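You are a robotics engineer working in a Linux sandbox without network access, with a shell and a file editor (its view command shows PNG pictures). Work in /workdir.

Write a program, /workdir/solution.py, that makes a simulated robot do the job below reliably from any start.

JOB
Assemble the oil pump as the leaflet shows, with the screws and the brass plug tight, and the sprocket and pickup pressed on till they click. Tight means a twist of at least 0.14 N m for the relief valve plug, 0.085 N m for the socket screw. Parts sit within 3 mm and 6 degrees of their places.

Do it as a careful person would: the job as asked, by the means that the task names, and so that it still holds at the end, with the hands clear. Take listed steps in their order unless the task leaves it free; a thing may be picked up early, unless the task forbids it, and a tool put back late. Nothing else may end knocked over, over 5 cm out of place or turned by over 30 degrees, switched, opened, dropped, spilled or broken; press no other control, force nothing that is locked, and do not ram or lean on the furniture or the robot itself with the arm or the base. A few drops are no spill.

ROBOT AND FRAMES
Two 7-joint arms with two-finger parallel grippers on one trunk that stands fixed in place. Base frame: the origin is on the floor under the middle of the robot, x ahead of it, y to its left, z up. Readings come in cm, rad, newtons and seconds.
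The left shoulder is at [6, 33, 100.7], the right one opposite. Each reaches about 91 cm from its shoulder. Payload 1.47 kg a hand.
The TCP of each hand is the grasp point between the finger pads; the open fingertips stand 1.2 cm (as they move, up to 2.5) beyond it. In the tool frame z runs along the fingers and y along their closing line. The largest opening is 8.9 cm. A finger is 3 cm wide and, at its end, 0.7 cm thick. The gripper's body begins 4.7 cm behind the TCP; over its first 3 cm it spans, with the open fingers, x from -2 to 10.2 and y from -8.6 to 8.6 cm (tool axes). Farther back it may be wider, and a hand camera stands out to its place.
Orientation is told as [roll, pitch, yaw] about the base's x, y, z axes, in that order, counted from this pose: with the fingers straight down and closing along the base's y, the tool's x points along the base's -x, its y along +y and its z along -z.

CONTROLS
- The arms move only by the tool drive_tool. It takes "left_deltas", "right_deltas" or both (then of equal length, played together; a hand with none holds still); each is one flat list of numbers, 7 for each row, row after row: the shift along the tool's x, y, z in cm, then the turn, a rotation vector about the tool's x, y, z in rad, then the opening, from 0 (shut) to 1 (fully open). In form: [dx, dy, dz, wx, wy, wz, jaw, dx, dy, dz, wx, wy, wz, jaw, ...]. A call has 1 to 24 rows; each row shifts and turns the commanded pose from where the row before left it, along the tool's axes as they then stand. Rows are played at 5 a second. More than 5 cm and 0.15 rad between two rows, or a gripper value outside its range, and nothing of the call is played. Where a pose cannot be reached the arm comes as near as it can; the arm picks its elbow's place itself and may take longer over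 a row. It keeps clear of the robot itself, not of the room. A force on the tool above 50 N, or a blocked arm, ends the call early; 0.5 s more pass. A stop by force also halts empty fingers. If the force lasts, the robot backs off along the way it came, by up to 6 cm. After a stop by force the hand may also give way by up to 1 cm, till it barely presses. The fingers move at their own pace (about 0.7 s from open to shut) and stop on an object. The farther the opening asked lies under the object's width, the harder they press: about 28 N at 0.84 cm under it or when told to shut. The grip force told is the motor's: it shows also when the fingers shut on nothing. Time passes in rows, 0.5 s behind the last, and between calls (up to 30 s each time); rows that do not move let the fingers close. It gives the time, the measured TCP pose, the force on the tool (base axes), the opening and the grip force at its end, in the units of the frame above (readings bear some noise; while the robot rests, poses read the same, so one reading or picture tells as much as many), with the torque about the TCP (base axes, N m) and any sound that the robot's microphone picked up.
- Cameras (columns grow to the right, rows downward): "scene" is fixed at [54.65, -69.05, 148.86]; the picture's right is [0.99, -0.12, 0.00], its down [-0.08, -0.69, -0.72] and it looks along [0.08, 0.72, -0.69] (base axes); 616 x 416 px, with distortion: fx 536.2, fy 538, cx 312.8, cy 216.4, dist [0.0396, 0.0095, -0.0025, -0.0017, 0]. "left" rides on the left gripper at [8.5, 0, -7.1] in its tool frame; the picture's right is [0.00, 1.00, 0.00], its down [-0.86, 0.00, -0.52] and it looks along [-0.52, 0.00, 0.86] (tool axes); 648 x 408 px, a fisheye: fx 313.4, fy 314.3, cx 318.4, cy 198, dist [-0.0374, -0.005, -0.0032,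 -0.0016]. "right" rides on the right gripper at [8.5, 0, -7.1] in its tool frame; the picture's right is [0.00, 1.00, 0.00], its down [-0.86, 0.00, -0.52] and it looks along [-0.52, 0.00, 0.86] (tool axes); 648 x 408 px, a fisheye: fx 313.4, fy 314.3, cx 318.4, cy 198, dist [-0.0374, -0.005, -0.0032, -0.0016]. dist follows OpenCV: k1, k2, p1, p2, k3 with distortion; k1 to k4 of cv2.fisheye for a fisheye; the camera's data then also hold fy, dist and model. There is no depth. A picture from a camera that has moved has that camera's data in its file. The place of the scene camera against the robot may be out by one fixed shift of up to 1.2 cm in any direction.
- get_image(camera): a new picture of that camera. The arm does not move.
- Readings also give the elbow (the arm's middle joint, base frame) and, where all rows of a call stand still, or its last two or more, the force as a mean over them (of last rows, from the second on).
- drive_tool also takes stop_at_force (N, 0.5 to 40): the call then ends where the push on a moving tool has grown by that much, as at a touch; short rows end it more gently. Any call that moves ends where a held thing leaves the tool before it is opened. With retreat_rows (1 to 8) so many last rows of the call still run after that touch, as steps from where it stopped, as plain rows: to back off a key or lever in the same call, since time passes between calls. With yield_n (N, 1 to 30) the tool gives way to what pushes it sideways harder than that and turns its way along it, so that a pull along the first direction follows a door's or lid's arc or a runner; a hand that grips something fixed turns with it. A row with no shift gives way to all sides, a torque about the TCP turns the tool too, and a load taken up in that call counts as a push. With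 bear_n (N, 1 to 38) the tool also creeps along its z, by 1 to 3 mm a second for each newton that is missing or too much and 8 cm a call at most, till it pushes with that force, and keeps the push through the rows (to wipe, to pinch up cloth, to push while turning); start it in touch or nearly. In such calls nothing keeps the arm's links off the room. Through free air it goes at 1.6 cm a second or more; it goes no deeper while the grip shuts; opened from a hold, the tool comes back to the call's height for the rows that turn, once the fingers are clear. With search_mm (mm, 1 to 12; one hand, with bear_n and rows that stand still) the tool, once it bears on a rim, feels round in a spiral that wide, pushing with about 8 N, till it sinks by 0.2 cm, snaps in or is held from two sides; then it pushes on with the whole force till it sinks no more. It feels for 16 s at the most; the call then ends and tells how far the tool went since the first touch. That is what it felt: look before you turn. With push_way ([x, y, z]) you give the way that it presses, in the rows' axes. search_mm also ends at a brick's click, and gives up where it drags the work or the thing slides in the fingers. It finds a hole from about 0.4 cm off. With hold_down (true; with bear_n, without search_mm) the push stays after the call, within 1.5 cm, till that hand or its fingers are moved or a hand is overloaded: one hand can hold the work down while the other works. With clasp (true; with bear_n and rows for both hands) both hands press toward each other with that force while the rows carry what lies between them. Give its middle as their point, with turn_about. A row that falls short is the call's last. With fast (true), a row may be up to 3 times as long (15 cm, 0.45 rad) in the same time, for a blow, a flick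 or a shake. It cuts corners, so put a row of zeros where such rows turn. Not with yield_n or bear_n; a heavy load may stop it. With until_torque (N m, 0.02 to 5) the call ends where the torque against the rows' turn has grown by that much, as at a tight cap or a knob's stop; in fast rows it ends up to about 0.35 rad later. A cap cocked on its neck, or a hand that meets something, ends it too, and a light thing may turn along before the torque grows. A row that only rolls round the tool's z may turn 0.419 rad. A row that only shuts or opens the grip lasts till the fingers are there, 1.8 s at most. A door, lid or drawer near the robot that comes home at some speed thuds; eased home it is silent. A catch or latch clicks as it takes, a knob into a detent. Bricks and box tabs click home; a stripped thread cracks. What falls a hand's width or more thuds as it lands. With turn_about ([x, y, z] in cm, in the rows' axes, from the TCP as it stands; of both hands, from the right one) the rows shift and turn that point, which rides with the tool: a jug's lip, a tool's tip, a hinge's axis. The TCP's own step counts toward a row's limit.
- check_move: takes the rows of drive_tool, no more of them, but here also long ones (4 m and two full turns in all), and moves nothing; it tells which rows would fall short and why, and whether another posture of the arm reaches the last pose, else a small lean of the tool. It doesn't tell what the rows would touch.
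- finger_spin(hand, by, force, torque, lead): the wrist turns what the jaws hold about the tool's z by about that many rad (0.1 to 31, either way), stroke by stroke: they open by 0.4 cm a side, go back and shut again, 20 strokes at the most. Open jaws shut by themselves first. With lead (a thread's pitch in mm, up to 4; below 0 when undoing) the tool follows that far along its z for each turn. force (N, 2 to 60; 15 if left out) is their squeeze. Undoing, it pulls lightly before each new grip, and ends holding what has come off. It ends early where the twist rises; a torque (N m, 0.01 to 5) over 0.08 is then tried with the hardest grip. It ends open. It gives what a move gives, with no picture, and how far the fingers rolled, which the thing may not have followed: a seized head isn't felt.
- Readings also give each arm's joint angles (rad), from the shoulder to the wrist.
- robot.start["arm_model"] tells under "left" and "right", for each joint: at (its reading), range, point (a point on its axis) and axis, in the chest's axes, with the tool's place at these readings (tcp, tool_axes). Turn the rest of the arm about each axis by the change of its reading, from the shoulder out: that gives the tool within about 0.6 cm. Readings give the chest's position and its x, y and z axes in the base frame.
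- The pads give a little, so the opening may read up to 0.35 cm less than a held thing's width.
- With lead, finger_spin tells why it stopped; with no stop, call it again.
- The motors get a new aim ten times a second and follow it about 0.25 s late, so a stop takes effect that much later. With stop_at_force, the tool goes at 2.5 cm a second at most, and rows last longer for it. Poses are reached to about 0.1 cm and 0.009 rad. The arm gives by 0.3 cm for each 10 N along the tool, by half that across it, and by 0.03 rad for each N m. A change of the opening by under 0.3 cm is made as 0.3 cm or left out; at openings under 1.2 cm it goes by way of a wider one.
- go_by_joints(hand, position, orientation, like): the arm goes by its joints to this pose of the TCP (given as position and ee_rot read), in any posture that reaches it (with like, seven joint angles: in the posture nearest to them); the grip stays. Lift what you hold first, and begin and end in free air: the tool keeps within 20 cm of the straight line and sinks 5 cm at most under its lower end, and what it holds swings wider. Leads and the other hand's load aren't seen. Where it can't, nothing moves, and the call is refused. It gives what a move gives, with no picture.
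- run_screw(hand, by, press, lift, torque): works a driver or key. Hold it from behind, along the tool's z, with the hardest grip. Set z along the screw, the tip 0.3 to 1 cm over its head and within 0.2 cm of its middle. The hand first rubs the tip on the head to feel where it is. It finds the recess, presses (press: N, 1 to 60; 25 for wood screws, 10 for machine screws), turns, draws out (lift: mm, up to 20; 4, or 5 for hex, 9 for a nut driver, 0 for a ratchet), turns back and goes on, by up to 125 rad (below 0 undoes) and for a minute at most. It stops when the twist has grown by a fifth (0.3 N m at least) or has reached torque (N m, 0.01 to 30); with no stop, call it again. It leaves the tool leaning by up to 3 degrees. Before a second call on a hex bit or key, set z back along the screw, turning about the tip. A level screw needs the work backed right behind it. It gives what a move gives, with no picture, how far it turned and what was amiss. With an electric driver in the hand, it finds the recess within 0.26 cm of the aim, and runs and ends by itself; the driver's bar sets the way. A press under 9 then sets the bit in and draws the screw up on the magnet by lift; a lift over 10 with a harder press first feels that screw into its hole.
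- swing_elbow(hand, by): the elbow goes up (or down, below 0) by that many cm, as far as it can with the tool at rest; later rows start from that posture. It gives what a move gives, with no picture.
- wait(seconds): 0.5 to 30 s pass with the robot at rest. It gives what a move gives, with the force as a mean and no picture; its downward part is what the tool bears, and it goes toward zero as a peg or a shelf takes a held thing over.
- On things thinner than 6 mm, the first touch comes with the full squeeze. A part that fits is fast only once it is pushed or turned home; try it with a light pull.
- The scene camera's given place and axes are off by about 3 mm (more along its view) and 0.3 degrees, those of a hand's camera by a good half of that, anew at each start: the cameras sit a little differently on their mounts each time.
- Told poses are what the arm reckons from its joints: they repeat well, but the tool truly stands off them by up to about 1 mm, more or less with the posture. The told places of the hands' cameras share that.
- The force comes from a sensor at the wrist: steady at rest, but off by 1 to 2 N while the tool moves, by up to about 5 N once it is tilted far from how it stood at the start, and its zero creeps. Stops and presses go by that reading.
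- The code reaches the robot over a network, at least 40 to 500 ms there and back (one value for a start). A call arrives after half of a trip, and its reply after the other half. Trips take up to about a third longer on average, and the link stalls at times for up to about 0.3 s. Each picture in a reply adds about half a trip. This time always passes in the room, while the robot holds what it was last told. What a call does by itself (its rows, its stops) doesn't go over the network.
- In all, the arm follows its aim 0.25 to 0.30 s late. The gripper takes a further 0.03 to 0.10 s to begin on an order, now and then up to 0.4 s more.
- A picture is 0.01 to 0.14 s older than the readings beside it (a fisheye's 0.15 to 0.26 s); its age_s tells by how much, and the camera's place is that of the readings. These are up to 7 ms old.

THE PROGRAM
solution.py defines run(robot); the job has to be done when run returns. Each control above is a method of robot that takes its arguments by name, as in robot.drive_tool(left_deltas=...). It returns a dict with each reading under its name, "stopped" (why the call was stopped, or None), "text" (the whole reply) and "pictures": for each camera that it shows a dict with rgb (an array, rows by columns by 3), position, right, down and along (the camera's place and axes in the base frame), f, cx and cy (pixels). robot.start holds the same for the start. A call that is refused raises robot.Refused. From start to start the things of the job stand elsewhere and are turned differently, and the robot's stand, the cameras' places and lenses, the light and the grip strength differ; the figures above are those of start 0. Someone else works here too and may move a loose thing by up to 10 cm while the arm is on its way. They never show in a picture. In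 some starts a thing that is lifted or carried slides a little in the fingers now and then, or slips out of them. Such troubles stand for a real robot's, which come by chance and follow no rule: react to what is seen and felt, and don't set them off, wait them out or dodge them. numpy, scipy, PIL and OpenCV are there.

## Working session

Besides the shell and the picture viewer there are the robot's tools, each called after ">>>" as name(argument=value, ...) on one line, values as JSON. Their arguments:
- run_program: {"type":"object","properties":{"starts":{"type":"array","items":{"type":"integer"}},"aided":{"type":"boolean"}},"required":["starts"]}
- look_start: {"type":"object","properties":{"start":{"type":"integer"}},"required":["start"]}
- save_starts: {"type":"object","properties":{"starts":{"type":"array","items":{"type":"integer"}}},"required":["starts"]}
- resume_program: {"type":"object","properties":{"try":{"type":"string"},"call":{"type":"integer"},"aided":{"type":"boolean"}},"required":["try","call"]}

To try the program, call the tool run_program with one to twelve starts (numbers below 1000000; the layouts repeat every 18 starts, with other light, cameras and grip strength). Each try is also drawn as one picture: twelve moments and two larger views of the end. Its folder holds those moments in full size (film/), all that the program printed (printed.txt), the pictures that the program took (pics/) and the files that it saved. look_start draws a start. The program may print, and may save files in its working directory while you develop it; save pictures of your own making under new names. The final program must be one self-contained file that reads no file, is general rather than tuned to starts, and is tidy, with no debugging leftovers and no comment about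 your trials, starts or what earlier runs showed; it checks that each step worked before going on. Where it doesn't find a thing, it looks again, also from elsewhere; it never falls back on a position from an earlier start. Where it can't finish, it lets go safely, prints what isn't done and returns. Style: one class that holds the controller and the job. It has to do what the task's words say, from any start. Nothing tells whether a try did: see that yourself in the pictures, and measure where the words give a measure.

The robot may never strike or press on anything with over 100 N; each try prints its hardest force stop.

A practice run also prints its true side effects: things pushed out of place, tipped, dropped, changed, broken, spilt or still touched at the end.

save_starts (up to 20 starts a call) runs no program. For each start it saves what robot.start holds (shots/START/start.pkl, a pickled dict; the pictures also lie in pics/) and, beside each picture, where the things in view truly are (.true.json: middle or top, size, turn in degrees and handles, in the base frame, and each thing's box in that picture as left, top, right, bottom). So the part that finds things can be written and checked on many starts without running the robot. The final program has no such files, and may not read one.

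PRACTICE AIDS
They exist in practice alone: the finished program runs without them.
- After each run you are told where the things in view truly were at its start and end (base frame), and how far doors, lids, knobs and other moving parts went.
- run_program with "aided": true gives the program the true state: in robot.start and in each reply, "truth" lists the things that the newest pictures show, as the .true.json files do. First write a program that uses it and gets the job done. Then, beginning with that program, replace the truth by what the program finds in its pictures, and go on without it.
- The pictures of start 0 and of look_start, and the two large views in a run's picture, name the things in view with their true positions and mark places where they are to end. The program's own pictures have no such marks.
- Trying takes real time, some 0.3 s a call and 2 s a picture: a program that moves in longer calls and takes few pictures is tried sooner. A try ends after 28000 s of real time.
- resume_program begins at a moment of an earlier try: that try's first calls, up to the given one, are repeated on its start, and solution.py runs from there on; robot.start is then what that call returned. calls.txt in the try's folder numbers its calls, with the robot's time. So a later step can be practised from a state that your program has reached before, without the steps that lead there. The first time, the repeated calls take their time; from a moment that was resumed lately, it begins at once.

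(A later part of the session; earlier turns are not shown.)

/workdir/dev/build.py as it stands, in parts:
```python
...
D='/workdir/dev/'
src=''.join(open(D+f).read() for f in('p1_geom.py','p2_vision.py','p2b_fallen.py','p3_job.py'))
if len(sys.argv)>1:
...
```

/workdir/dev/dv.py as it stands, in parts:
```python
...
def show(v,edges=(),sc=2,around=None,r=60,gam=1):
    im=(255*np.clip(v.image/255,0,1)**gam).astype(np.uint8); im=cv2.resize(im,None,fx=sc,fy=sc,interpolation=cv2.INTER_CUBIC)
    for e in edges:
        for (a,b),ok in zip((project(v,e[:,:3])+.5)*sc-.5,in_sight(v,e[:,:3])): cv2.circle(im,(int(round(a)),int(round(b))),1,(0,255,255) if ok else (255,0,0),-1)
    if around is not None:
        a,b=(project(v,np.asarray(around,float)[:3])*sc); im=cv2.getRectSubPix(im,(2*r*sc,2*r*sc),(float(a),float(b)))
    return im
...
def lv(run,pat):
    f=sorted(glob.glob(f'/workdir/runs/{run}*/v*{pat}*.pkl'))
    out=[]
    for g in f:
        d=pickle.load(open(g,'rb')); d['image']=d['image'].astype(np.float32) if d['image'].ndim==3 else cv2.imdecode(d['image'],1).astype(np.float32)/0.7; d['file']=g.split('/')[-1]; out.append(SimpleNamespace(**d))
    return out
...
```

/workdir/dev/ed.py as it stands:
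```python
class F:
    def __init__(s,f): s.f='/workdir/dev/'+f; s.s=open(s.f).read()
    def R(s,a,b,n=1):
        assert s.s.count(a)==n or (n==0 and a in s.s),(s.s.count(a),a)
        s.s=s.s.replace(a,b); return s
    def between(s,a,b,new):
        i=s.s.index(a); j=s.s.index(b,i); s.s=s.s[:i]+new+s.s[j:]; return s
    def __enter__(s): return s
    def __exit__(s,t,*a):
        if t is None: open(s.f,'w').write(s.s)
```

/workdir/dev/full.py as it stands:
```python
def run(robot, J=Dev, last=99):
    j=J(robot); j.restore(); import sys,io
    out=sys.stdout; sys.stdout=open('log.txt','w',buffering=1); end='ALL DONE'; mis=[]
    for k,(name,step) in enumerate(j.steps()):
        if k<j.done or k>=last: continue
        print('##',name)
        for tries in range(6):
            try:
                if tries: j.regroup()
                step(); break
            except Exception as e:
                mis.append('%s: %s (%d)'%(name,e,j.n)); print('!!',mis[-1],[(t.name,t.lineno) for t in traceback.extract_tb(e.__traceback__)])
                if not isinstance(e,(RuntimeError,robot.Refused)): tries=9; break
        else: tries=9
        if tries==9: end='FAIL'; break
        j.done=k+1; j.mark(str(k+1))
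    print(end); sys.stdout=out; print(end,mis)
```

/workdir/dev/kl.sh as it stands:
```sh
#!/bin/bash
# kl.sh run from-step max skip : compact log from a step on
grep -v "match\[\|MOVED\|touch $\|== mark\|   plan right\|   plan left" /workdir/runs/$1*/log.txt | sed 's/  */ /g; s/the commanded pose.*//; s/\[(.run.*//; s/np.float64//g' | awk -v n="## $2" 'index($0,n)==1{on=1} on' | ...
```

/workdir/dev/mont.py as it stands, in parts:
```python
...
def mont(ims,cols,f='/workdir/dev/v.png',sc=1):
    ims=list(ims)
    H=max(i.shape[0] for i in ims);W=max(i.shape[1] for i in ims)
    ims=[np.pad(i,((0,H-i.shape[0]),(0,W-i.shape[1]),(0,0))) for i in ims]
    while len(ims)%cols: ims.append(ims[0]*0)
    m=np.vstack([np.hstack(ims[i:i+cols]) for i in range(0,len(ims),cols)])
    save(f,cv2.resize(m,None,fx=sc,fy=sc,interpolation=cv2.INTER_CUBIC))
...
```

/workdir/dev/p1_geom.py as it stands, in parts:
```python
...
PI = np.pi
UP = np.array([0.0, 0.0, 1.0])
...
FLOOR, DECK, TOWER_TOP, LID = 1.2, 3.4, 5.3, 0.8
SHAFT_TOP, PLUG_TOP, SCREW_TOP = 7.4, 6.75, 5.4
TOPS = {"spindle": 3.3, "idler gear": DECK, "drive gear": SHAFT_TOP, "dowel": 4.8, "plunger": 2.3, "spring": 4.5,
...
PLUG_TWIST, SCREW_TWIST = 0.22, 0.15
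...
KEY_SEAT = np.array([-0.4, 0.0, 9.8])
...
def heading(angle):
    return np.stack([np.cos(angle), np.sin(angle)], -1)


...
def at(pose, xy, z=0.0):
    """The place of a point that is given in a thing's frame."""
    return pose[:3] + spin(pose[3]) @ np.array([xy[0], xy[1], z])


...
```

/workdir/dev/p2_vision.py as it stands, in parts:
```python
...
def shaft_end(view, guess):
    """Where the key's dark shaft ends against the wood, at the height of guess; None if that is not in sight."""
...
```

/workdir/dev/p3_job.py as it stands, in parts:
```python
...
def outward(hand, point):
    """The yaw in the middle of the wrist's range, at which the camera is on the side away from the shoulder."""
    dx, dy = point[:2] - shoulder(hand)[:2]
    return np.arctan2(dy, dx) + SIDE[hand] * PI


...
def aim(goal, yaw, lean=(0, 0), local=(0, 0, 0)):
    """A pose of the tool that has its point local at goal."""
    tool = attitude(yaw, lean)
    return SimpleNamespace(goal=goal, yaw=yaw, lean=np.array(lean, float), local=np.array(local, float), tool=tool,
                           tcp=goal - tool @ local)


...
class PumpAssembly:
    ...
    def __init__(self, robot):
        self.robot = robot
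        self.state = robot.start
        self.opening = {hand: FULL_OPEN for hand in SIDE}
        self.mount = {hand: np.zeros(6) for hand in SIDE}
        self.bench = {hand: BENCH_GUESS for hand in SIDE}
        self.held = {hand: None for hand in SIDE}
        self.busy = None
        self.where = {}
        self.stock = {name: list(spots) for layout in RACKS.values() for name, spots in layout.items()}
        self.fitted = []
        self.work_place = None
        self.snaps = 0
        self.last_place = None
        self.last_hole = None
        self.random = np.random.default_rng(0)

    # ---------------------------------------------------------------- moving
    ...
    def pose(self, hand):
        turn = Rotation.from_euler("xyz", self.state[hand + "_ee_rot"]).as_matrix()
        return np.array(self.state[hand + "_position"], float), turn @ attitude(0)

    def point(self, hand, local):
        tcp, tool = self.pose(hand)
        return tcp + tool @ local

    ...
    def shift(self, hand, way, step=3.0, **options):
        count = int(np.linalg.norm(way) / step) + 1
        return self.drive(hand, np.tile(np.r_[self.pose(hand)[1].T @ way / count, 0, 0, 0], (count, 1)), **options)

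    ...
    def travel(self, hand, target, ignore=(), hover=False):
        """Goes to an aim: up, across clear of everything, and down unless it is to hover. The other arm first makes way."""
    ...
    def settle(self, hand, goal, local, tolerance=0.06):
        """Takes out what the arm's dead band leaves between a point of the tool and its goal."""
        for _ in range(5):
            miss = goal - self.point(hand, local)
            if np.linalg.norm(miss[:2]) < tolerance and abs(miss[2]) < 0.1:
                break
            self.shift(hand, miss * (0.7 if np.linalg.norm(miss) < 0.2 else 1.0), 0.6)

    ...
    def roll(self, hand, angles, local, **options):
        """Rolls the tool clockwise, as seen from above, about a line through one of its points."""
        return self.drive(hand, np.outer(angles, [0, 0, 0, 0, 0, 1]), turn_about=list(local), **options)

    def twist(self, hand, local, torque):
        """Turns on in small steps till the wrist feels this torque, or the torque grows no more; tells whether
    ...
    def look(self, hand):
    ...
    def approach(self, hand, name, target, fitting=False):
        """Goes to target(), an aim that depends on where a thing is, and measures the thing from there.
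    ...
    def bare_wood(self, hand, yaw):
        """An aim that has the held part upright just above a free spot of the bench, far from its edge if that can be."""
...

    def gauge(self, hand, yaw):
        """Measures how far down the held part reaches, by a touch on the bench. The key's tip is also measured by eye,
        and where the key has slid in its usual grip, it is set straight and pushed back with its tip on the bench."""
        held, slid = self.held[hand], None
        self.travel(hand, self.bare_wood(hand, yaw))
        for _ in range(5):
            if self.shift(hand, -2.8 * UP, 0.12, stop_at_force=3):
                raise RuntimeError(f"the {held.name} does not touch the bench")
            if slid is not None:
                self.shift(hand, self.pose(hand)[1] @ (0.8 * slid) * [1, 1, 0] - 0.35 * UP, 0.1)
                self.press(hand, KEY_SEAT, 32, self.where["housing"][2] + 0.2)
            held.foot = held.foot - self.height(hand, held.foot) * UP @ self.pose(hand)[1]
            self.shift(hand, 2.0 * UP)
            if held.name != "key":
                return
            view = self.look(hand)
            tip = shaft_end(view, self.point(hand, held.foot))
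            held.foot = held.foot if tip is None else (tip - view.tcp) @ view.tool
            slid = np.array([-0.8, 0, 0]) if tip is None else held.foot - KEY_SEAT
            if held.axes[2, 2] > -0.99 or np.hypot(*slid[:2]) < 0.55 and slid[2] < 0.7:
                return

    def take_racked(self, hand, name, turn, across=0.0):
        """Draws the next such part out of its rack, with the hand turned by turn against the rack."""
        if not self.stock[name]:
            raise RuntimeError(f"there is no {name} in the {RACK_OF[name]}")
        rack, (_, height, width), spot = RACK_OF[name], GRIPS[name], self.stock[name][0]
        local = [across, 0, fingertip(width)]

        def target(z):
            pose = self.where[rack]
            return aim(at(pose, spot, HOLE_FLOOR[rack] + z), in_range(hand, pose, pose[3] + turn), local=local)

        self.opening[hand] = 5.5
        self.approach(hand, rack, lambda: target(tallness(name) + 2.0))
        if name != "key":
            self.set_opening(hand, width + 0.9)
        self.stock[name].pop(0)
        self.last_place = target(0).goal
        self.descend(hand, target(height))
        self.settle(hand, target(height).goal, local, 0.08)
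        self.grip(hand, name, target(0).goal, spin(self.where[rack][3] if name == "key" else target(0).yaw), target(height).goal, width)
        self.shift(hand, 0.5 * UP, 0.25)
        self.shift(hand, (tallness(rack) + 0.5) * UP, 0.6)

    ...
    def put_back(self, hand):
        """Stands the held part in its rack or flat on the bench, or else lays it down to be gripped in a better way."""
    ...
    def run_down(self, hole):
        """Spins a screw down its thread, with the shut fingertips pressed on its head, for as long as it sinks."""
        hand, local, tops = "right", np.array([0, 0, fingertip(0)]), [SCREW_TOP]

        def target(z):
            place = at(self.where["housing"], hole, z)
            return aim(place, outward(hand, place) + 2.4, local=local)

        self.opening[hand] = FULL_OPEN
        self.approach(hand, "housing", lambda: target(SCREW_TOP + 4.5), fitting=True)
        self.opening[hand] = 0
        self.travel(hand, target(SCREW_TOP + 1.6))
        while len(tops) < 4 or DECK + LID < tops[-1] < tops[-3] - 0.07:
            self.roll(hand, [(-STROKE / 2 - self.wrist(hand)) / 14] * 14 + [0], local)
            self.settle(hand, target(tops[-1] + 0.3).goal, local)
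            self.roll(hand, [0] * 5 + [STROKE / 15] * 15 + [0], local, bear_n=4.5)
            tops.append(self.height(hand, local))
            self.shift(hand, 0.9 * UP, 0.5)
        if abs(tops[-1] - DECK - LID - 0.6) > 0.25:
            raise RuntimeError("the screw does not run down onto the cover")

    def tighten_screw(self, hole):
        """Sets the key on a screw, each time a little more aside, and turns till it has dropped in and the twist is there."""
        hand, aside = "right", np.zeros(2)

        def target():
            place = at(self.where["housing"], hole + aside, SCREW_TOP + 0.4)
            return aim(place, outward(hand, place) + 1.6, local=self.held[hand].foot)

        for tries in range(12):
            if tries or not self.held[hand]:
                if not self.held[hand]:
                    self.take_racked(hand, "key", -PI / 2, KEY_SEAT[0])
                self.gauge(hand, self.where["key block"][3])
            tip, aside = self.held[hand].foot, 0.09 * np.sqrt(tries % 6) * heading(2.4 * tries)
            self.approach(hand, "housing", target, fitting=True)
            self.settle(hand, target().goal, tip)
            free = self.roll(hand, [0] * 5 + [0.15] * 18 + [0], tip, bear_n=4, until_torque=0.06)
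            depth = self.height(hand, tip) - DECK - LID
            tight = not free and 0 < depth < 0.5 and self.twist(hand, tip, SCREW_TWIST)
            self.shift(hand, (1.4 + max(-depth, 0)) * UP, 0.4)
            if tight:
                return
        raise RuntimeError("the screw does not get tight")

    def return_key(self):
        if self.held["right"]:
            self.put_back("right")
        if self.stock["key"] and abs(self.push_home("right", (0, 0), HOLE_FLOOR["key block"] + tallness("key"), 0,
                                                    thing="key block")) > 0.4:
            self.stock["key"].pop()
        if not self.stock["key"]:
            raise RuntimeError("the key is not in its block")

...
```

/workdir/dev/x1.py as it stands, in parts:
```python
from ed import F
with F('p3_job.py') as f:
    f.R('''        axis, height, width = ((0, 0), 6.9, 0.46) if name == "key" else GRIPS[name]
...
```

```bash
cd /workdir/dev; cat ../runs/040*/log.txt | sed 's/  */ /g' | cut -c1-420
```

```text
housing by fingers view [59.76 -1.03 74.06 -1.58]
foot [-0.11 0.07 9.78] True
housing [59.8 -1.1 74.02 -1.58]
(-0.01 -0.18) - 4.86 | (-0.07 -0.08) HIT 4.50 | (0.02 -0.02) HIT 4.47 | (0.03 0.16) HIT 4.59 | (-0.02 0.21) - 4.85 | 
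housing [59.71 -1.03 74.03 -1.57]
(-0.07 -0.23) - 4.82 | (-0.07 -0.09) HIT 4.48 | (-0.05 0.03) - 4.80 | (-0.09 0.11) - 4.81 | (-0.12 0.23) - 4.81 | 
housing [59.63 -1.04 73.99 -1.56]
(0.11 -0.21) - 4.85 | (0.10 -0.10) HIT 4.49 | (0.09 -0.00) HIT 4.48 | (0.07 0.11) - 4.85 | (0.08 0.17) - 4.85 | 
housing [59.26 -0.82 74.03 -1.61]
(-0.24 -0.20) - 4.80 | (-0.23 -0.09) - 4.80 | (-0.27 -0.08) - 4.81 | (-0.19 0.11) - 4.82 | (-0.18 0.19) - 4.81 | 
housing [59.26 -0.8 74.01 -1.61]
(0.23 -0.20) - 4.82 | (0.18 -0.11) - 4.82 | (0.24 -0.04) HIT 4.45 | (0.19 0.07) HIT 4.55 | (0.21 0.18) - 4.81 | 
foot [-0.14 0.07 9.81] True
housing [58.87 -0.23 74.07 -1.77]
spiral [ 0.17 -0.02] stopped in row 18 (r 4.40
foot [-0.11 0.04 9.76] True
housing [58.87 -0.2 74.07 -1.78]
spiral [0.1 0.15] - 4.78
foot [-0.08 0.07 9.72] True
housing [58.9 -0.2 74.06 -1.78]
spiral [-0.08 0.2 ] - 4.82
foot [-0.05 0.07 9.74] True
housing [58.9 -0.18 74.07 -1.78]
spiral [-0.21 -0.02] - 4.63
foot [-0.08 0.04 9.74] True
housing [58.89 -0.18 74.09 -1.78]
spiral [-0.07 -0.14] - 4.78
foot [-0.08 0.07 9.74] True
housing [58.89 -0.19 74.09 -1.78]
spiral [ 0.06 -0.13] stopped in row 19 (r 4.42
foot [-0.05 0.07 9.7 ] True
housing [58.85 -0.17 74.07 -1.77]
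run_screw [0.18 0. ] 17.5 the twist has grown clock: 1521.2 left_position: [47.94, 29.94, 96.03] left_ee_rot: [0.002, -0.002, -3.135] left_contact_force: [0.1, 0.4, -0.4] left_wrist_torque: [-0.06, 0.01, 0.01] left_grip_width: 0.0 left_gripper_force: 22.5 left_joint angles: [0.347, -0.159, -0.264, 2.227, 4.44
foot [-0.05 0.07 9.72] True
housing [58.86 -0.18 74.05 -1.77]
run_screw [-0.15 0.1 ] 39.600000000000136 the twist has grown clock: 1581.4 left_position: [47.94, 29.95, 96.03] left_ee_rot: [0.002, 0.0, -3.135] left_contact_force: [0.2, 0.1, -0.7] left_wrist_torque: [-0.02, 0.03, 0.02] left_grip_width: 0.0 left_gripper_force: 22.4 left_joint angles: [0.347, -0.159, -0.264, 2.227, -0. 4.45
foot [-0.11 0.07 9.72] True
housing [58.88 -0.17 74.07 -1.77]
run_screw [-0.08 -0.14] 44.700000000000045 the twist has grown clock: 1645.5 left_position: [47.94, 29.94, 96.04] left_ee_rot: [0.002, 0.0, -3.135] left_contact_force: [0.3, 0.6, -0.1] left_wrist_torque: [-0.09, 0.04, 0.02] left_grip_width: 0.0 left_gripper_force: 22.6 left_joint angles: [0.346, -0.159, -0.262, 2.227, -0. 4.39
foot [-0.08 0.1 9.69] True
```

```bash
cd /workdir/dev && cat > x2.py <<'E'
from ed import F
with F('p3_job.py') as f:
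    f.between("    def gauge(self", "    def take_racked", '''    def gauge(self, hand, yaw):
        """Measures how far down the held part reaches, by a touch on the bench. The key's tip is also measured by eye,
        and where the key has swung aside in its usual grip, it is set straight with its tip on the bench."""
        held, swung = self.held[hand], None
        self.travel(hand, self.bare_wood(hand, yaw))
        for _ in range(4):
            if self.shift(hand, -2.8 * UP, 0.12, stop_at_force=3):
                raise RuntimeError(f"the {held.name} does not touch the bench")
            held.foot = held.foot - self.height(hand, held.foot) * UP @ self.pose(hand)[1]
            if swung is not None:
                self.shift(hand, -0.4 * UP, 0.2)
                self.shift(hand, self.pose(hand)[1] @ swung, 0.1)
            self.shift(hand, 2.2 * UP, 1.0)
            if held.name != "key":
                return
            view = self.look(hand)
            tip = shaft_end(view, self.point(hand, held.foot))
            held.foot = held.foot if tip is None else (tip - view.tcp) @ view.tool
            swung = np.array([-0.7, 0, 0]) if tip is None else (held.foot - KEY_SEAT) * [0.8, 0.8, 0]
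            if held.axes[2, 2] > -0.99 or np.linalg.norm(swung) < 0.5:
                return

''')
    f.between("    def tighten_screw(self", "    def return_key", '''    def ready_key(self, hand):
        """Has the key in the hand with its tip measured. One that has slid far out of the fingers is taken anew."""
        for _ in range(4):
            if not self.held[hand]:
                self.take_racked(hand, "key", -PI / 2, KEY_SEAT[0])
            self.gauge(hand, self.where["key block"][3])
            if self.held[hand].foot[2] < KEY_SEAT[2] + 0.9:
                return
            self.put_back(hand)
        raise RuntimeError("the key does not stay in the fingers")

    def tighten_screw(self, hole):
        """Sets the key on a screw, each time a little more aside, and turns till it has dropped in and the twist is there."""
        hand, height = "right", HEAD_TOP

        def target():
            place = at(self.where["housing"], hole + aside, SCREW_TOP + 0.4)
            return aim(place, outward(hand, place) + 1.6, local=tip)

        for tries in range(16):
            if not self.held[hand] or tries % 4 == 3 or abs(height - HEAD_TOP) > 0.3:
                self.ready_key(hand)
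            tip, aside = self.held[hand].foot, self.key_aside + 0.11 * np.sqrt(tries % 8) * heading(2.4 * tries)
            self.approach(hand, "housing", target, fitting=True)
            self.settle(hand, target().goal - 0.4 * UP, tip)
            free = self.roll(hand, [0] * 4 + [0.15] * 16 + [0], tip, bear_n=4, until_torque=0.06)
            height = self.height(hand, tip)
            tight = not free and self.twist(hand, tip, SCREW_TWIST)
            self.shift(hand, (1.4 + max(DECK + LID - height, 0)) * UP, 0.4)
            if tight:
                self.key_aside = aside
                return
        raise RuntimeError("the screw does not get tight")

''')
    f.R("if abs(tops[-1] - DECK - LID - 0.6) > 0.25:", "if abs(tops[-1] - HEAD_TOP) > 0.3:")
    f.R("        self.last_hole = None\n        self.random", "        self.last_hole = None\n        self.key_aside = np.zeros(2)\n        self.random")
with F('p1_geom.py') as f:
    f.R("SHAFT_TOP, PLUG_TOP, SCREW_TOP = 7.4, 6.75, 5.4", "SHAFT_TOP, PLUG_TOP, SCREW_TOP, HEAD_TOP = 7.4, 6.75, 5.4, 4.75")
with F('full.py') as f:
    f.R("if not isinstance(e,(RuntimeError,robot.Refused)): tries=9; break", "if not isinstance(e,(RuntimeError,robot.Refused)) or j.state['clock']-t0>3000: tries=9; break")
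    f.R("end='ALL DONE';", "end='ALL DONE'; t0=j.state['clock'];")
E
python3 x2.py && W=330 ./kl.sh 035_start113 "fit the idler" 16; grep -n "slipped out of the right hand (1925\|slipped out of the right hand (2299" -A12 ../runs/039*/log.txt | grep -v "match\[" | sed 's/  */ /g' | cut -c1-130 | head -24
```

```text
## fit the idler gear
 grip left idler gear 3.68 [-0.24 0.31 -0.16] [-0.05 -0. 3.75]
 T162[-0.05 0.03 -0.02]t0 i[-0.03 0.06 3.69] T166[-0.06 -0.07 0.5 ]t0
 [167 277s] drive_tool stopped in row 4 (left hand): the held thing left the tool 
 travel left [60.14 -3. 82.12] 2.16 [ 0. -0.] at [60.11 -2.96 82.03] ((4.707187307180919), array([ 0., -0.])) [0.86, 0.81, -0.396, 1.347, 0.33, 1.047, 1.976]
!! fit the idler gear: the idler gear slipped out of the left hand (167) 
 round[197] idler gear [60.11 -2.96 75. ] 0.00
 round[207] idler gear [57. 0. 75.] 0.00
 round[217] idler gear [71. 0. 75.] 0.00
 round[227] idler gear [ 57. -21. 75.] 0.00
 round[237] idler gear [ 71. -21. 75.] 0.00
 round[247] idler gear [57. 20. 75.] 0.00
 round[257] idler gear [71. 20. 75.] 0.00
 p4.99
 excess 1.59
 grip left idler gear 4.61 [ 0.44 0.14 -0.34] None
398:!! tighten screw 4: the key slipped out of the right hand (1925) [('run', 1876), ('tighten_screw', 1656), ('approach', 871), (
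399- [1926 3576s] wait {'heard': 'thud'}
402- round[1947] key [61.56 -4.94 75. ] 0.75 [49.12 -6.11 75. ] tilt 111 TRUE None
403- round[1957] key [49.12 -6.11 75. ] 0.51 [48.72 -6.05 74.78] tilt 87 TRUE None
404- plan_pick right aside -0.1 pitch 18 [-0.7 0. 1.12] open 8.0 False 2s
405- grip right key 7.31 [ 2.21 -0.12 2.91] [-10.04 -0.08 -1.3 ]
406- [1974 3682s] drive_tool stopped in row 11 (right hand): touch 
407- laid [ 56.7 -13. 74.44] pitch 18
408- round[1989] key [ 56.7 -13. 75. ] 0.82 [ 53.02 -12.67 74.8 ] tilt 89 TRUE None
409- round[1999] key [ 53.02 -12.67 74.8 ] 0.79 [ 53.04 -12.52 74.8 ] tilt 89 TRUE None
410- plan_pick right aside 2.5 pitch -30 [0.7 0. 1.12] open 8.0 True 4s
--
537:!! tighten screw 4: the key slipped out of the right hand (2299) [('run', 1876), ('tighten_screw', 1654), ('gauge', 1821), ('g
540- round[2324] key [67.58 -7.13 75. ] 0.66 [ 63.95 -18. 76.22] tilt 86 TRUE None
541- round[2334] key [ 63.95 -18. 76.22] 0.79 [ 63.97 -17.96 76.27] tilt 90 TRUE None
542- plan_pick right aside -1.4 pitch -18 [0.7 0. 1.52] open 8.0 True 4s
543- grip right key 7.19 [ 1.46 -0.2 3.04] [-8.48 -0. 4.55]
544- true[2343 4496s] key [ 0.11 0.01 -0.1 ] tilt 90 w 7.19 F 27.8
545- true[2345 4504s] key [ 0.09 -0.02 -0.1 ] tilt 0 w 7.19 F 28.1
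546- [2347 4512s] drive_tool stopped in row 21 (right hand): touch 
547- true[2348 4512s] key [-0.09 -0.03 0.02] tilt 0 w 7.19 F 27.8
548- tip [-8.29 0.06 4.48]
549- gauged [-8.48 -0. 4.55] [-8.29 0.06 4.48] at [69.62 -1.06]
```

```bash
cd /workdir/dev && cat > t.py <<'E'
from dv import *
V=[v for v in lv('035_start113','') if 168<int(v.file[1:5])<198]
ims=[]
for v in V:
    im=show(v,[],3,np.array([60.1,-1.5,77.5]),65,0.8); cv2.putText(im,v.file[:-4],(2,12),0,0.4,(255,255,0),1); ims.append(im)
    print(v.file,[(t['centre'],t['tilt']) for t in v.truth or [] if t['name']=='idler gear'])
mont([ims[0]]+ims[-3:],4)
E
python3 t.py | tail -2; grep -h "slipped out" ../runs/035*/log.txt ../runs/026*/log.txt | grep '!!' | sed 's/\[(.*//' | cut -c1-90; grep -c "slipped out" ../runs/035*/log.txt | sed 's/.*start//; s/.log.txt//' | tr '\n' ' '
```

```text
v0194_round17 idler gear.pkl [([60.1, -0.4, 77.1], 97)]
v0197_round17 idler gear.pkl [([60.1, -0.4, 77.1], 97)]
!! fit the spring: the spring slipped out of the left hand (301) 
!! set screw 1: the screw slipped out of the right hand (525) 
!! fit the spindle: the spindle slipped out of the left hand (96) 
!! set screw 2: the screw slipped out of the right hand (590) 
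!! tighten screw 3: the key slipped out of the right hand (1944) 
!! fit the idler gear: the idler gear slipped out of the left hand (167) 
!! set up the housing: the idler gear slipped out of the left hand (27) 
!! set screw 1: the screw slipped out of the right hand (547) 
!! tighten screw 3: the key slipped out of the right hand (1013) 
106:0 107:2 108:3 111:0 112:0 113:1 114:3 115:0 119:0 120:0 121:0 122:0 
```

View /workdir/dev/v.png

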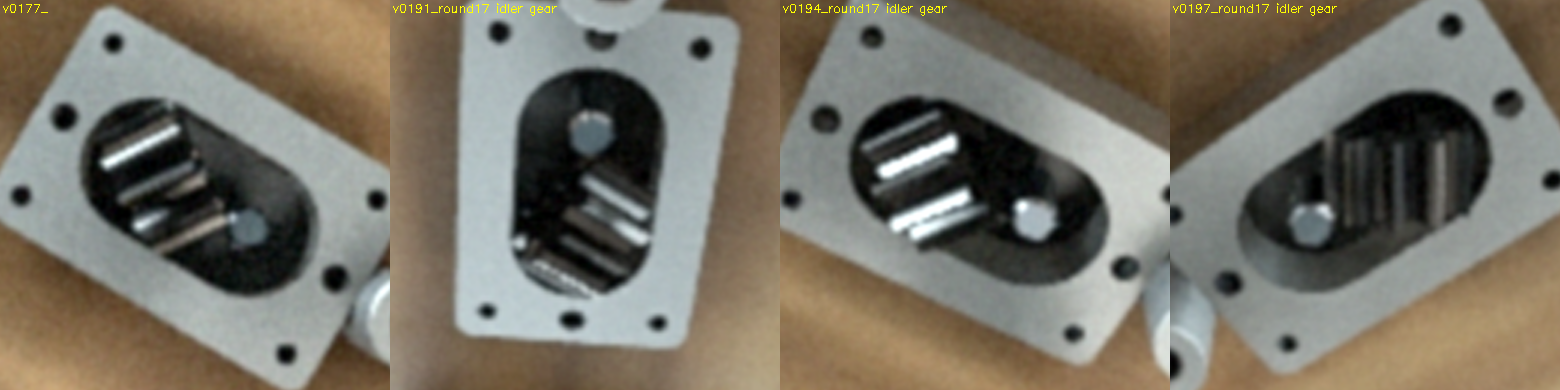

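```bash
cd /workdir/dev && for f in ../runs/03[59]*/log.txt; do grep -A40 '^!!.*slipped out' $f | grep "^!!.*slipped\|round\[" | grep -A1 '^!!' | grep -v '^--' | sed 's/\[(.*//; s/  */ /g; s/.*: the //; s/ slipped out.*//' | paste - - | cut -c1-150; done; for s in 105 112 107 114; do grep -h -B1 -A2 "left the tool" ../runs/026_start$s*/log.txt | head -4 | cut -c1-140; done
```

```text
spring	 round[331] spring [63.46 15.43 75. ] 0.63 [62.94 17.92 76.2 ] tilt 90 TRUE ([62.7, 17.6, 76.1], 90)
screw	 round[550] screw [ 59.74 -18.1 75. ] 0.47 [57.86 -6.76 75.36] tilt 28 TRUE ([58.8, -18.1, 75.8], 0)
spindle	 round[129] spindle [59.7 3.68 75. ] 0.87 [56.96 8.9 74.61] tilt 90 TRUE ([56.9, 8.8, 74.6], 90)
screw	 round[615] screw [ 57.91 -18.78 75. ] 0.44 [ 58.77 -21.91 76.04] tilt 16 TRUE ([58.7, -21.9, 75.8], 13)
key	 round[1966] key [52.63 -1.07 75. ] 0.40 [ 49.96 -14.96 74.78] tilt 87 TRUE None
idler gear	 round[197] idler gear [60.11 -2.96 75. ] 0.00
idler gear	 round[57] idler gear [68.69 7.59 75. ] 0.82 [68.2 6.73 75.1 ] tilt 0 TRUE ([68.2, 6.7, 75.1], 0)
screw	 round[572] screw [ 59.66 -18.18 75. ] 0.41 [ 58.96 -18.14 76.14] tilt 0 TRUE ([58.9, -18.2, 75.8], 0)
key	 round[1038] key [52.63 -1.09 75. ] 0.00
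key	 round[1947] key [61.56 -4.94 75. ] 0.75 [49.12 -6.11 75. ] tilt 111 TRUE None
key	 round[2324] key [67.58 -7.13 75. ] 0.66 [ 63.95 -18. 76.22] tilt 86 TRUE None
      true[156 237s] drive gear [6.22 4.57 4.75] tilt 30 w 0.0 F 21.6
      [156 237s] drive_tool stopped in row 4 (left hand): the held thing left the tool 
[('run', 1263), ('fit_drive_gear', 1005), ('insert', 940), ('approach', 675), ('travel', 531), ('follow', 506), ('drive', 484), ('call', 118
FAIL fit the drive gear: the drive gear slipped out of the left hand (call 156)
      true[194 326s] drive gear [-0.69  0.02  3.1 ] tilt 23 w 0.0 F 22.8
      [194 326s] drive_tool stopped in row 1 (left hand): the held thing left the tool 
[('run', 1263), ('fit_drive_gear', 1003), ('shift', 491), ('drive', 484), ('call', 1186), ('call', 454)]
FAIL fit the drive gear: the drive gear slipped out of the left hand (call 194)
      true[408 691s] cover [1.24 0.04 1.8 ] tilt 0 w 0.0 F 22.8
      [408 691s] drive_tool stopped in row 3 (left hand): the held thing left the tool 
[('run', 1263), ('fit_cover', 1042), ('fetch', 836), ('set_aside', 822), ('travel', 531), ('follow', 506), ('drive', 484), ('call', 1186), (
FAIL fit the cover: the cover slipped out of the left hand (call 408)
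      true[490 890s] screw [ 4.13 -5.79  4.13] tilt 0 w 0.0 F 22.2
      [490 890s] drive_tool stopped in row 6 (right hand): the held thing left the tool 
[('run', 1263), ('set_screw', 1068), ('insert', 940), ('approach', 675), ('travel', 531), ('follow', 506), ('drive', 484), ('call', 1186), (
FAIL set screw 2: the screw slipped out of the right hand (call 490)
```

```bash
cd /workdir/dev && wc -l p1_geom.py p2_vision.py p2b_fallen.py p3_job.py harness.py full.py build.py && cat build.py && cat full.py && cat harness.py
```

```text
   189 p1_geom.py
   160 p2_vision.py
   136 p2b_fallen.py
  1276 p3_job.py
   114 harness.py
    17 full.py
    11 build.py
  1903 total
import sys,base64,pickle
D='/workdir/dev/'
src=''.join(open(D+f).read() for f in('p1_geom.py','p2_vision.py','p2b_fallen.py','p3_job.py'))
if len(sys.argv)>1:
    st={}
    for run,mark in zip(sys.argv[2::2],sys.argv[3::2]):
        b=open(f'/workdir/runs/{run}/mark_{mark}.pkl','rb').read(); n=pickle.loads(b)['n']
        t=float([l for l in open(f'/workdir/runs/{run}/calls.txt') if l.split()[0]==str(n)][0].split()[1])
        st[t]=base64.b64encode(b).decode(); print('resume',run,'at call',n,'t',t)
    src+=open(D+'harness.py').read()+f'\nSTATE={st!r}\n'+open(D+sys.argv[1]).read()
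compile(src,'s','exec'); open('/workdir/solution.py','w').write(src)
def run(robot, J=Dev, last=99):
    j=J(robot); j.restore(); import sys,io
    out=sys.stdout; sys.stdout=open('log.txt','w',buffering=1); end='ALL DONE'; t0=j.state['clock']; mis=[]
    for k,(name,step) in enumerate(j.steps()):
        if k<j.done or k>=last: continue
        print('##',name)
        for tries in range(6):
            try:
                if tries: j.regroup()
                step(); break
            except Exception as e:
                mis.append('%s: %s (%d)'%(name,e,j.n)); print('!!',mis[-1],[(t.name,t.lineno) for t in traceback.extract_tb(e.__traceback__)])
                if not isinstance(e,(RuntimeError,robot.Refused)) or j.state['clock']-t0>3000: tries=9; break
        else: tries=9
        if tries==9: end='FAIL'; break
        j.done=k+1; j.mark(str(k+1))
    print(end); sys.stdout=out; print(end,mis)

import pickle, base64, time, traceback
np.set_printoptions(precision=2, suppress=True, linewidth=170)
SNAP = True
class Dev(PumpAssembly):
    def __init__(self, robot):
        super().__init__(robot); globals()['shaft_end'] = self.shaft
    n = 0; tag = ''; done = 0; pics = 0
    def call(self, control, **a):
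        self.n += 1
        try: super().call(control, **a)
        finally:
            r = self.state
            stop = (r['stopped'] or '').split(';')[0].replace('the force on the tool changed by as much as was asked', 'touch')
            extra = {k: v for k, v in r.items() if k in ('heard', 'fingers rolled') or 'first touch' in k}
            self.watch(r)
            if stop or extra: print('      [%d %.0fs]' % (self.n, r['clock']), control, stop, extra or '')
    TN = {'spindle': 'idler spindle', 'dowel': 'dowel pin', 'plunger': 'relief plunger', 'spring': 'relief spring', 'cover': 'pump cover', 'screw': 'socket screw',
          'plug': 'relief valve plug', 'sprocket': 'drive sprocket', 'pickup': 'oil pickup', 'key': 't-handle hex key', 'housing': 'pump housing'}
    def watch(self, r):
        T = r.get('truth') or []
        seen = vars(self).setdefault('seen', {})
        for hand, h in self.held.items():
            ts = [t for t in T if h and t['name'].lower() == self.TN.get(h.name, h.name)]
            if ts:
                o, ax = self.held_frame(hand); c = o + ax[:, 2] * tallness(h.name) / 2
                t = min(ts, key=lambda t: np.linalg.norm(t['centre'] - c)); d = (t['centre'] - c) @ self.pose(hand)[1]
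                if not hasattr(h, 'last') or np.linalg.norm(d - h.last[0]) > 0.17 or abs(t['tilt'] - h.last[1]) > 3:
                    print('      true[%d %.0fs]' % (self.n, r['clock']), h.name, d, 'tilt', t['tilt'], 'w', self.width(hand), 'F', r[hand + '_gripper_force']); h.last = d, t['tilt']
        for t in T:
            if t['name'] in ('pump housing', 'pump cover', 'idler gear', 'drive sprocket') and not any(h and self.TN.get(h.name, h.name) == t['name'] for h in self.held.values()):
                c = np.array(t['centre']); old = seen.setdefault(t['name'], c)
                if np.linalg.norm(c - old) > 1.0 and min(np.linalg.norm(c - self.pose(h)[0]) for h in SIDE) > 9: print('      MOVED[%d %.0fs]' % (self.n, r['clock']), t['name'], old, c)
                seen[t['name']] = c
    def look(self, hand):
        self.n += 1; robot = self.robot; got = {}
        class Tap:
            def __getattr__(s, k): return getattr(robot, k)
            def get_image(s, **a): got.update(robot.get_image(**a)); return got
        self.robot = Tap()
        try: v = super().look(hand)
        finally: self.robot = robot
        d = dict(vars(v)); d['image'] = cv2.imencode('.png', np.clip(v.image * 0.7, 0, 255).astype(np.uint8))[1]
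        d.update(truth=got.get('truth'), where=dict(self.where), held=self.held[hand], fitted=list(self.fitted), stock=self.stock, bench=self.bench[hand])
        pickle.dump(d, open('v%04d_%s.pkl' % (self.n, self.tag or (self.held[hand].name if self.held[hand] else '')), 'wb'))
        return v
    def snap(self, hand, tag):
        old, self.tag = self.tag, tag; v = self.look(hand); self.tag = old; return v
    def mark(self, name):
        self.call('wait', seconds=0.5)
        d = {k: v for k, v in vars(self).items() if k not in ('robot', 'state', 'drop')}
        pickle.dump(d, open('mark_%s.pkl' % name, 'wb')); print('== mark', name, 'call', self.n, 't', self.state['clock'])
    def restore(self):
        if STATE and self.state['clock'] > 1:
            new = self.stock; vars(self).update(pickle.loads(base64.b64decode(STATE[min(STATE, key=lambda t: abs(t - self.state['clock']))])))
            self.stock = {k: v[len(v) - len(self.stock[k]):] for k, v in new.items()}
            self.fitted = [(a, tuple(b), c) for a, b, c in self.fitted]
    def match(self, view, name, centre, span, yaws, extra=()):
        ms = super().match(view, name, centre, span, yaws, extra)
        for m in ms[:1]:
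            if np.ndim(span) == 0 or m.merit > 0.6: print('    match[%d]' % self.n, name, np.max(span), m.pose, '%.2f %.2f' % (m.share, m.merit))
        return ms
    def grip(self, hand, name, *a):
        try: super().grip(hand, name, *a)
        finally: print('   grip', hand, name, self.width(hand), self.force(hand), self.held[hand] and self.held[hand].foot)
        if SNAP: self.snap(hand, 'grip ' + name)
    def inspect(self, hand, *a):
        h = self.held[hand]; f, a0 = h.foot, h.axes; super().inspect(hand, *a)
        print('   inspect', h.foot, h.foot - f, Rotation.from_matrix(h.axes @ a0.T).as_rotvec())
    def gauge(self, hand, yaw):
        a = self.held[hand].foot; super().gauge(hand, yaw); print('   gauged', a, self.held[hand].foot, 'at', self.point(hand, self.held[hand].foot)[:2])
    def shaft(self, view, guess, f=shaft_end):
        t = f(view, guess); print('    tip', None if t is None else (t - view.tcp) @ view.tool); return t
    def truth_of(self, name, near):
        ts = [t for t in self.state.get('truth') or [] if t['name'].lower() == self.TN.get(name, name)]
        t = min(ts, key=lambda t: np.linalg.norm(t['centre'] - near), default=None)
        return t and (t['centre'], t['tilt'])
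    def look_round(self, name, place, distance, span):
        self.tag = 'round%d %s' % (distance, name); t0 = time.time(); p = super().look_round(name, place, distance, span); self.tag = ''
        print('   round[%d]' % self.n, name, place, '%.2f' % p.merit, *((p.middle, 'tilt %.0f' % np.degrees(np.arccos(p.axes[2, 2])), 'TRUE', self.truth_of(name, p.middle)) if p.merit else ()))
        return p
    def plan_pick(self, hand, part):
        t0 = time.time(); p = super().plan_pick(hand, part)
        print('   plan_pick', hand, *(('aside %.1f' % (p.yaw - outward(hand, p.goal)), 'pitch %.0f' % np.degrees(-p.lean @ heading(p.yaw)), p.local, 'open %.1f' % p.opening, p.proper) if p else (None,)), '%.0fs' % (time.time() - t0))
        return p
    def lay_down(self, hand, opening):
        super().lay_down(hand, opening); y, l = self.stance(hand); print('   laid', self.last_place, 'pitch %.0f' % np.degrees(-l @ heading(y)))
    def insert(self, hand, hole, mouth, depth, turn=0.0, lodged=None, thing='housing'):
        n = self.n; super().insert(hand, hole, mouth, depth, turn, lodged, thing)
        print('   inserted', thing, '%.2f of %.2f' % (mouth - self.height(hand, self.held[hand].foot, thing), depth), 'calls', self.n - n, (self.point(hand, self.held[hand].foot) - at(self.where[thing], hole))[:2])
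    def press(self, hand, local, limit, floor, wiggle=0.0):
        a = self.height(hand, local); super().press(hand, local, limit, floor, wiggle); print('   press', limit, wiggle, '%.2f -> %.2f' % (a, self.height(hand, local)), self.force(hand))
    def push_home(self, *a, **o):
        r = super().push_home(*a, **o); print('   excess %.2f' % r); return r
    def twist(self, hand, local, torque):
        n = self.n; r = super().twist(hand, local, torque); print('   twist', r, self.n - n, 'z %.2f' % self.height(hand, local)); return r
    def roll(self, hand, angles, local, **o):
        r = super().roll(hand, angles, local, **o)
        if len(angles) == 3: print('%.2f' % self.state[hand + '_wrist_torque'][2], end=' ')
        return r
    def drive(self, hand, rows, **o):
        r = super().drive(hand, rows, **o)
        if 'bear_n' in o: print('    stroke', (self.point(hand, o['turn_about']) - self.where['housing'][:3]) @ spin(self.where['housing'][3]), self.force(hand))
        return r
    def travel(self, hand, target, *a, **o):
        try: super().travel(hand, target, *a, **o)
        except RuntimeError:
            print('   travel', hand, target.tcp, '%.2f' % (target.yaw - outward(hand, target.tcp)), target.lean, 'at', self.pose(hand)[0], self.stance(hand), self.state[hand + '_joint angles']); raise
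        q = self.state[hand + '_joint angles']
        if abs(q[4]) > 1.4 or abs(q[2]) > 1.5: print('    posture', hand, np.array(q))
    def calibrate(self, hand):
        super().calibrate(hand); print('   cal', self.where['housing'], self.mount[hand][:3], self.mount[hand][3:] * 100)
    def plan_grip(self, hand, name):
        p = super().plan_grip(hand, name); print('    plan', hand, name, np.degrees(p.yaw).round(), np.degrees(p.lean).round(), p.ready); return p
```

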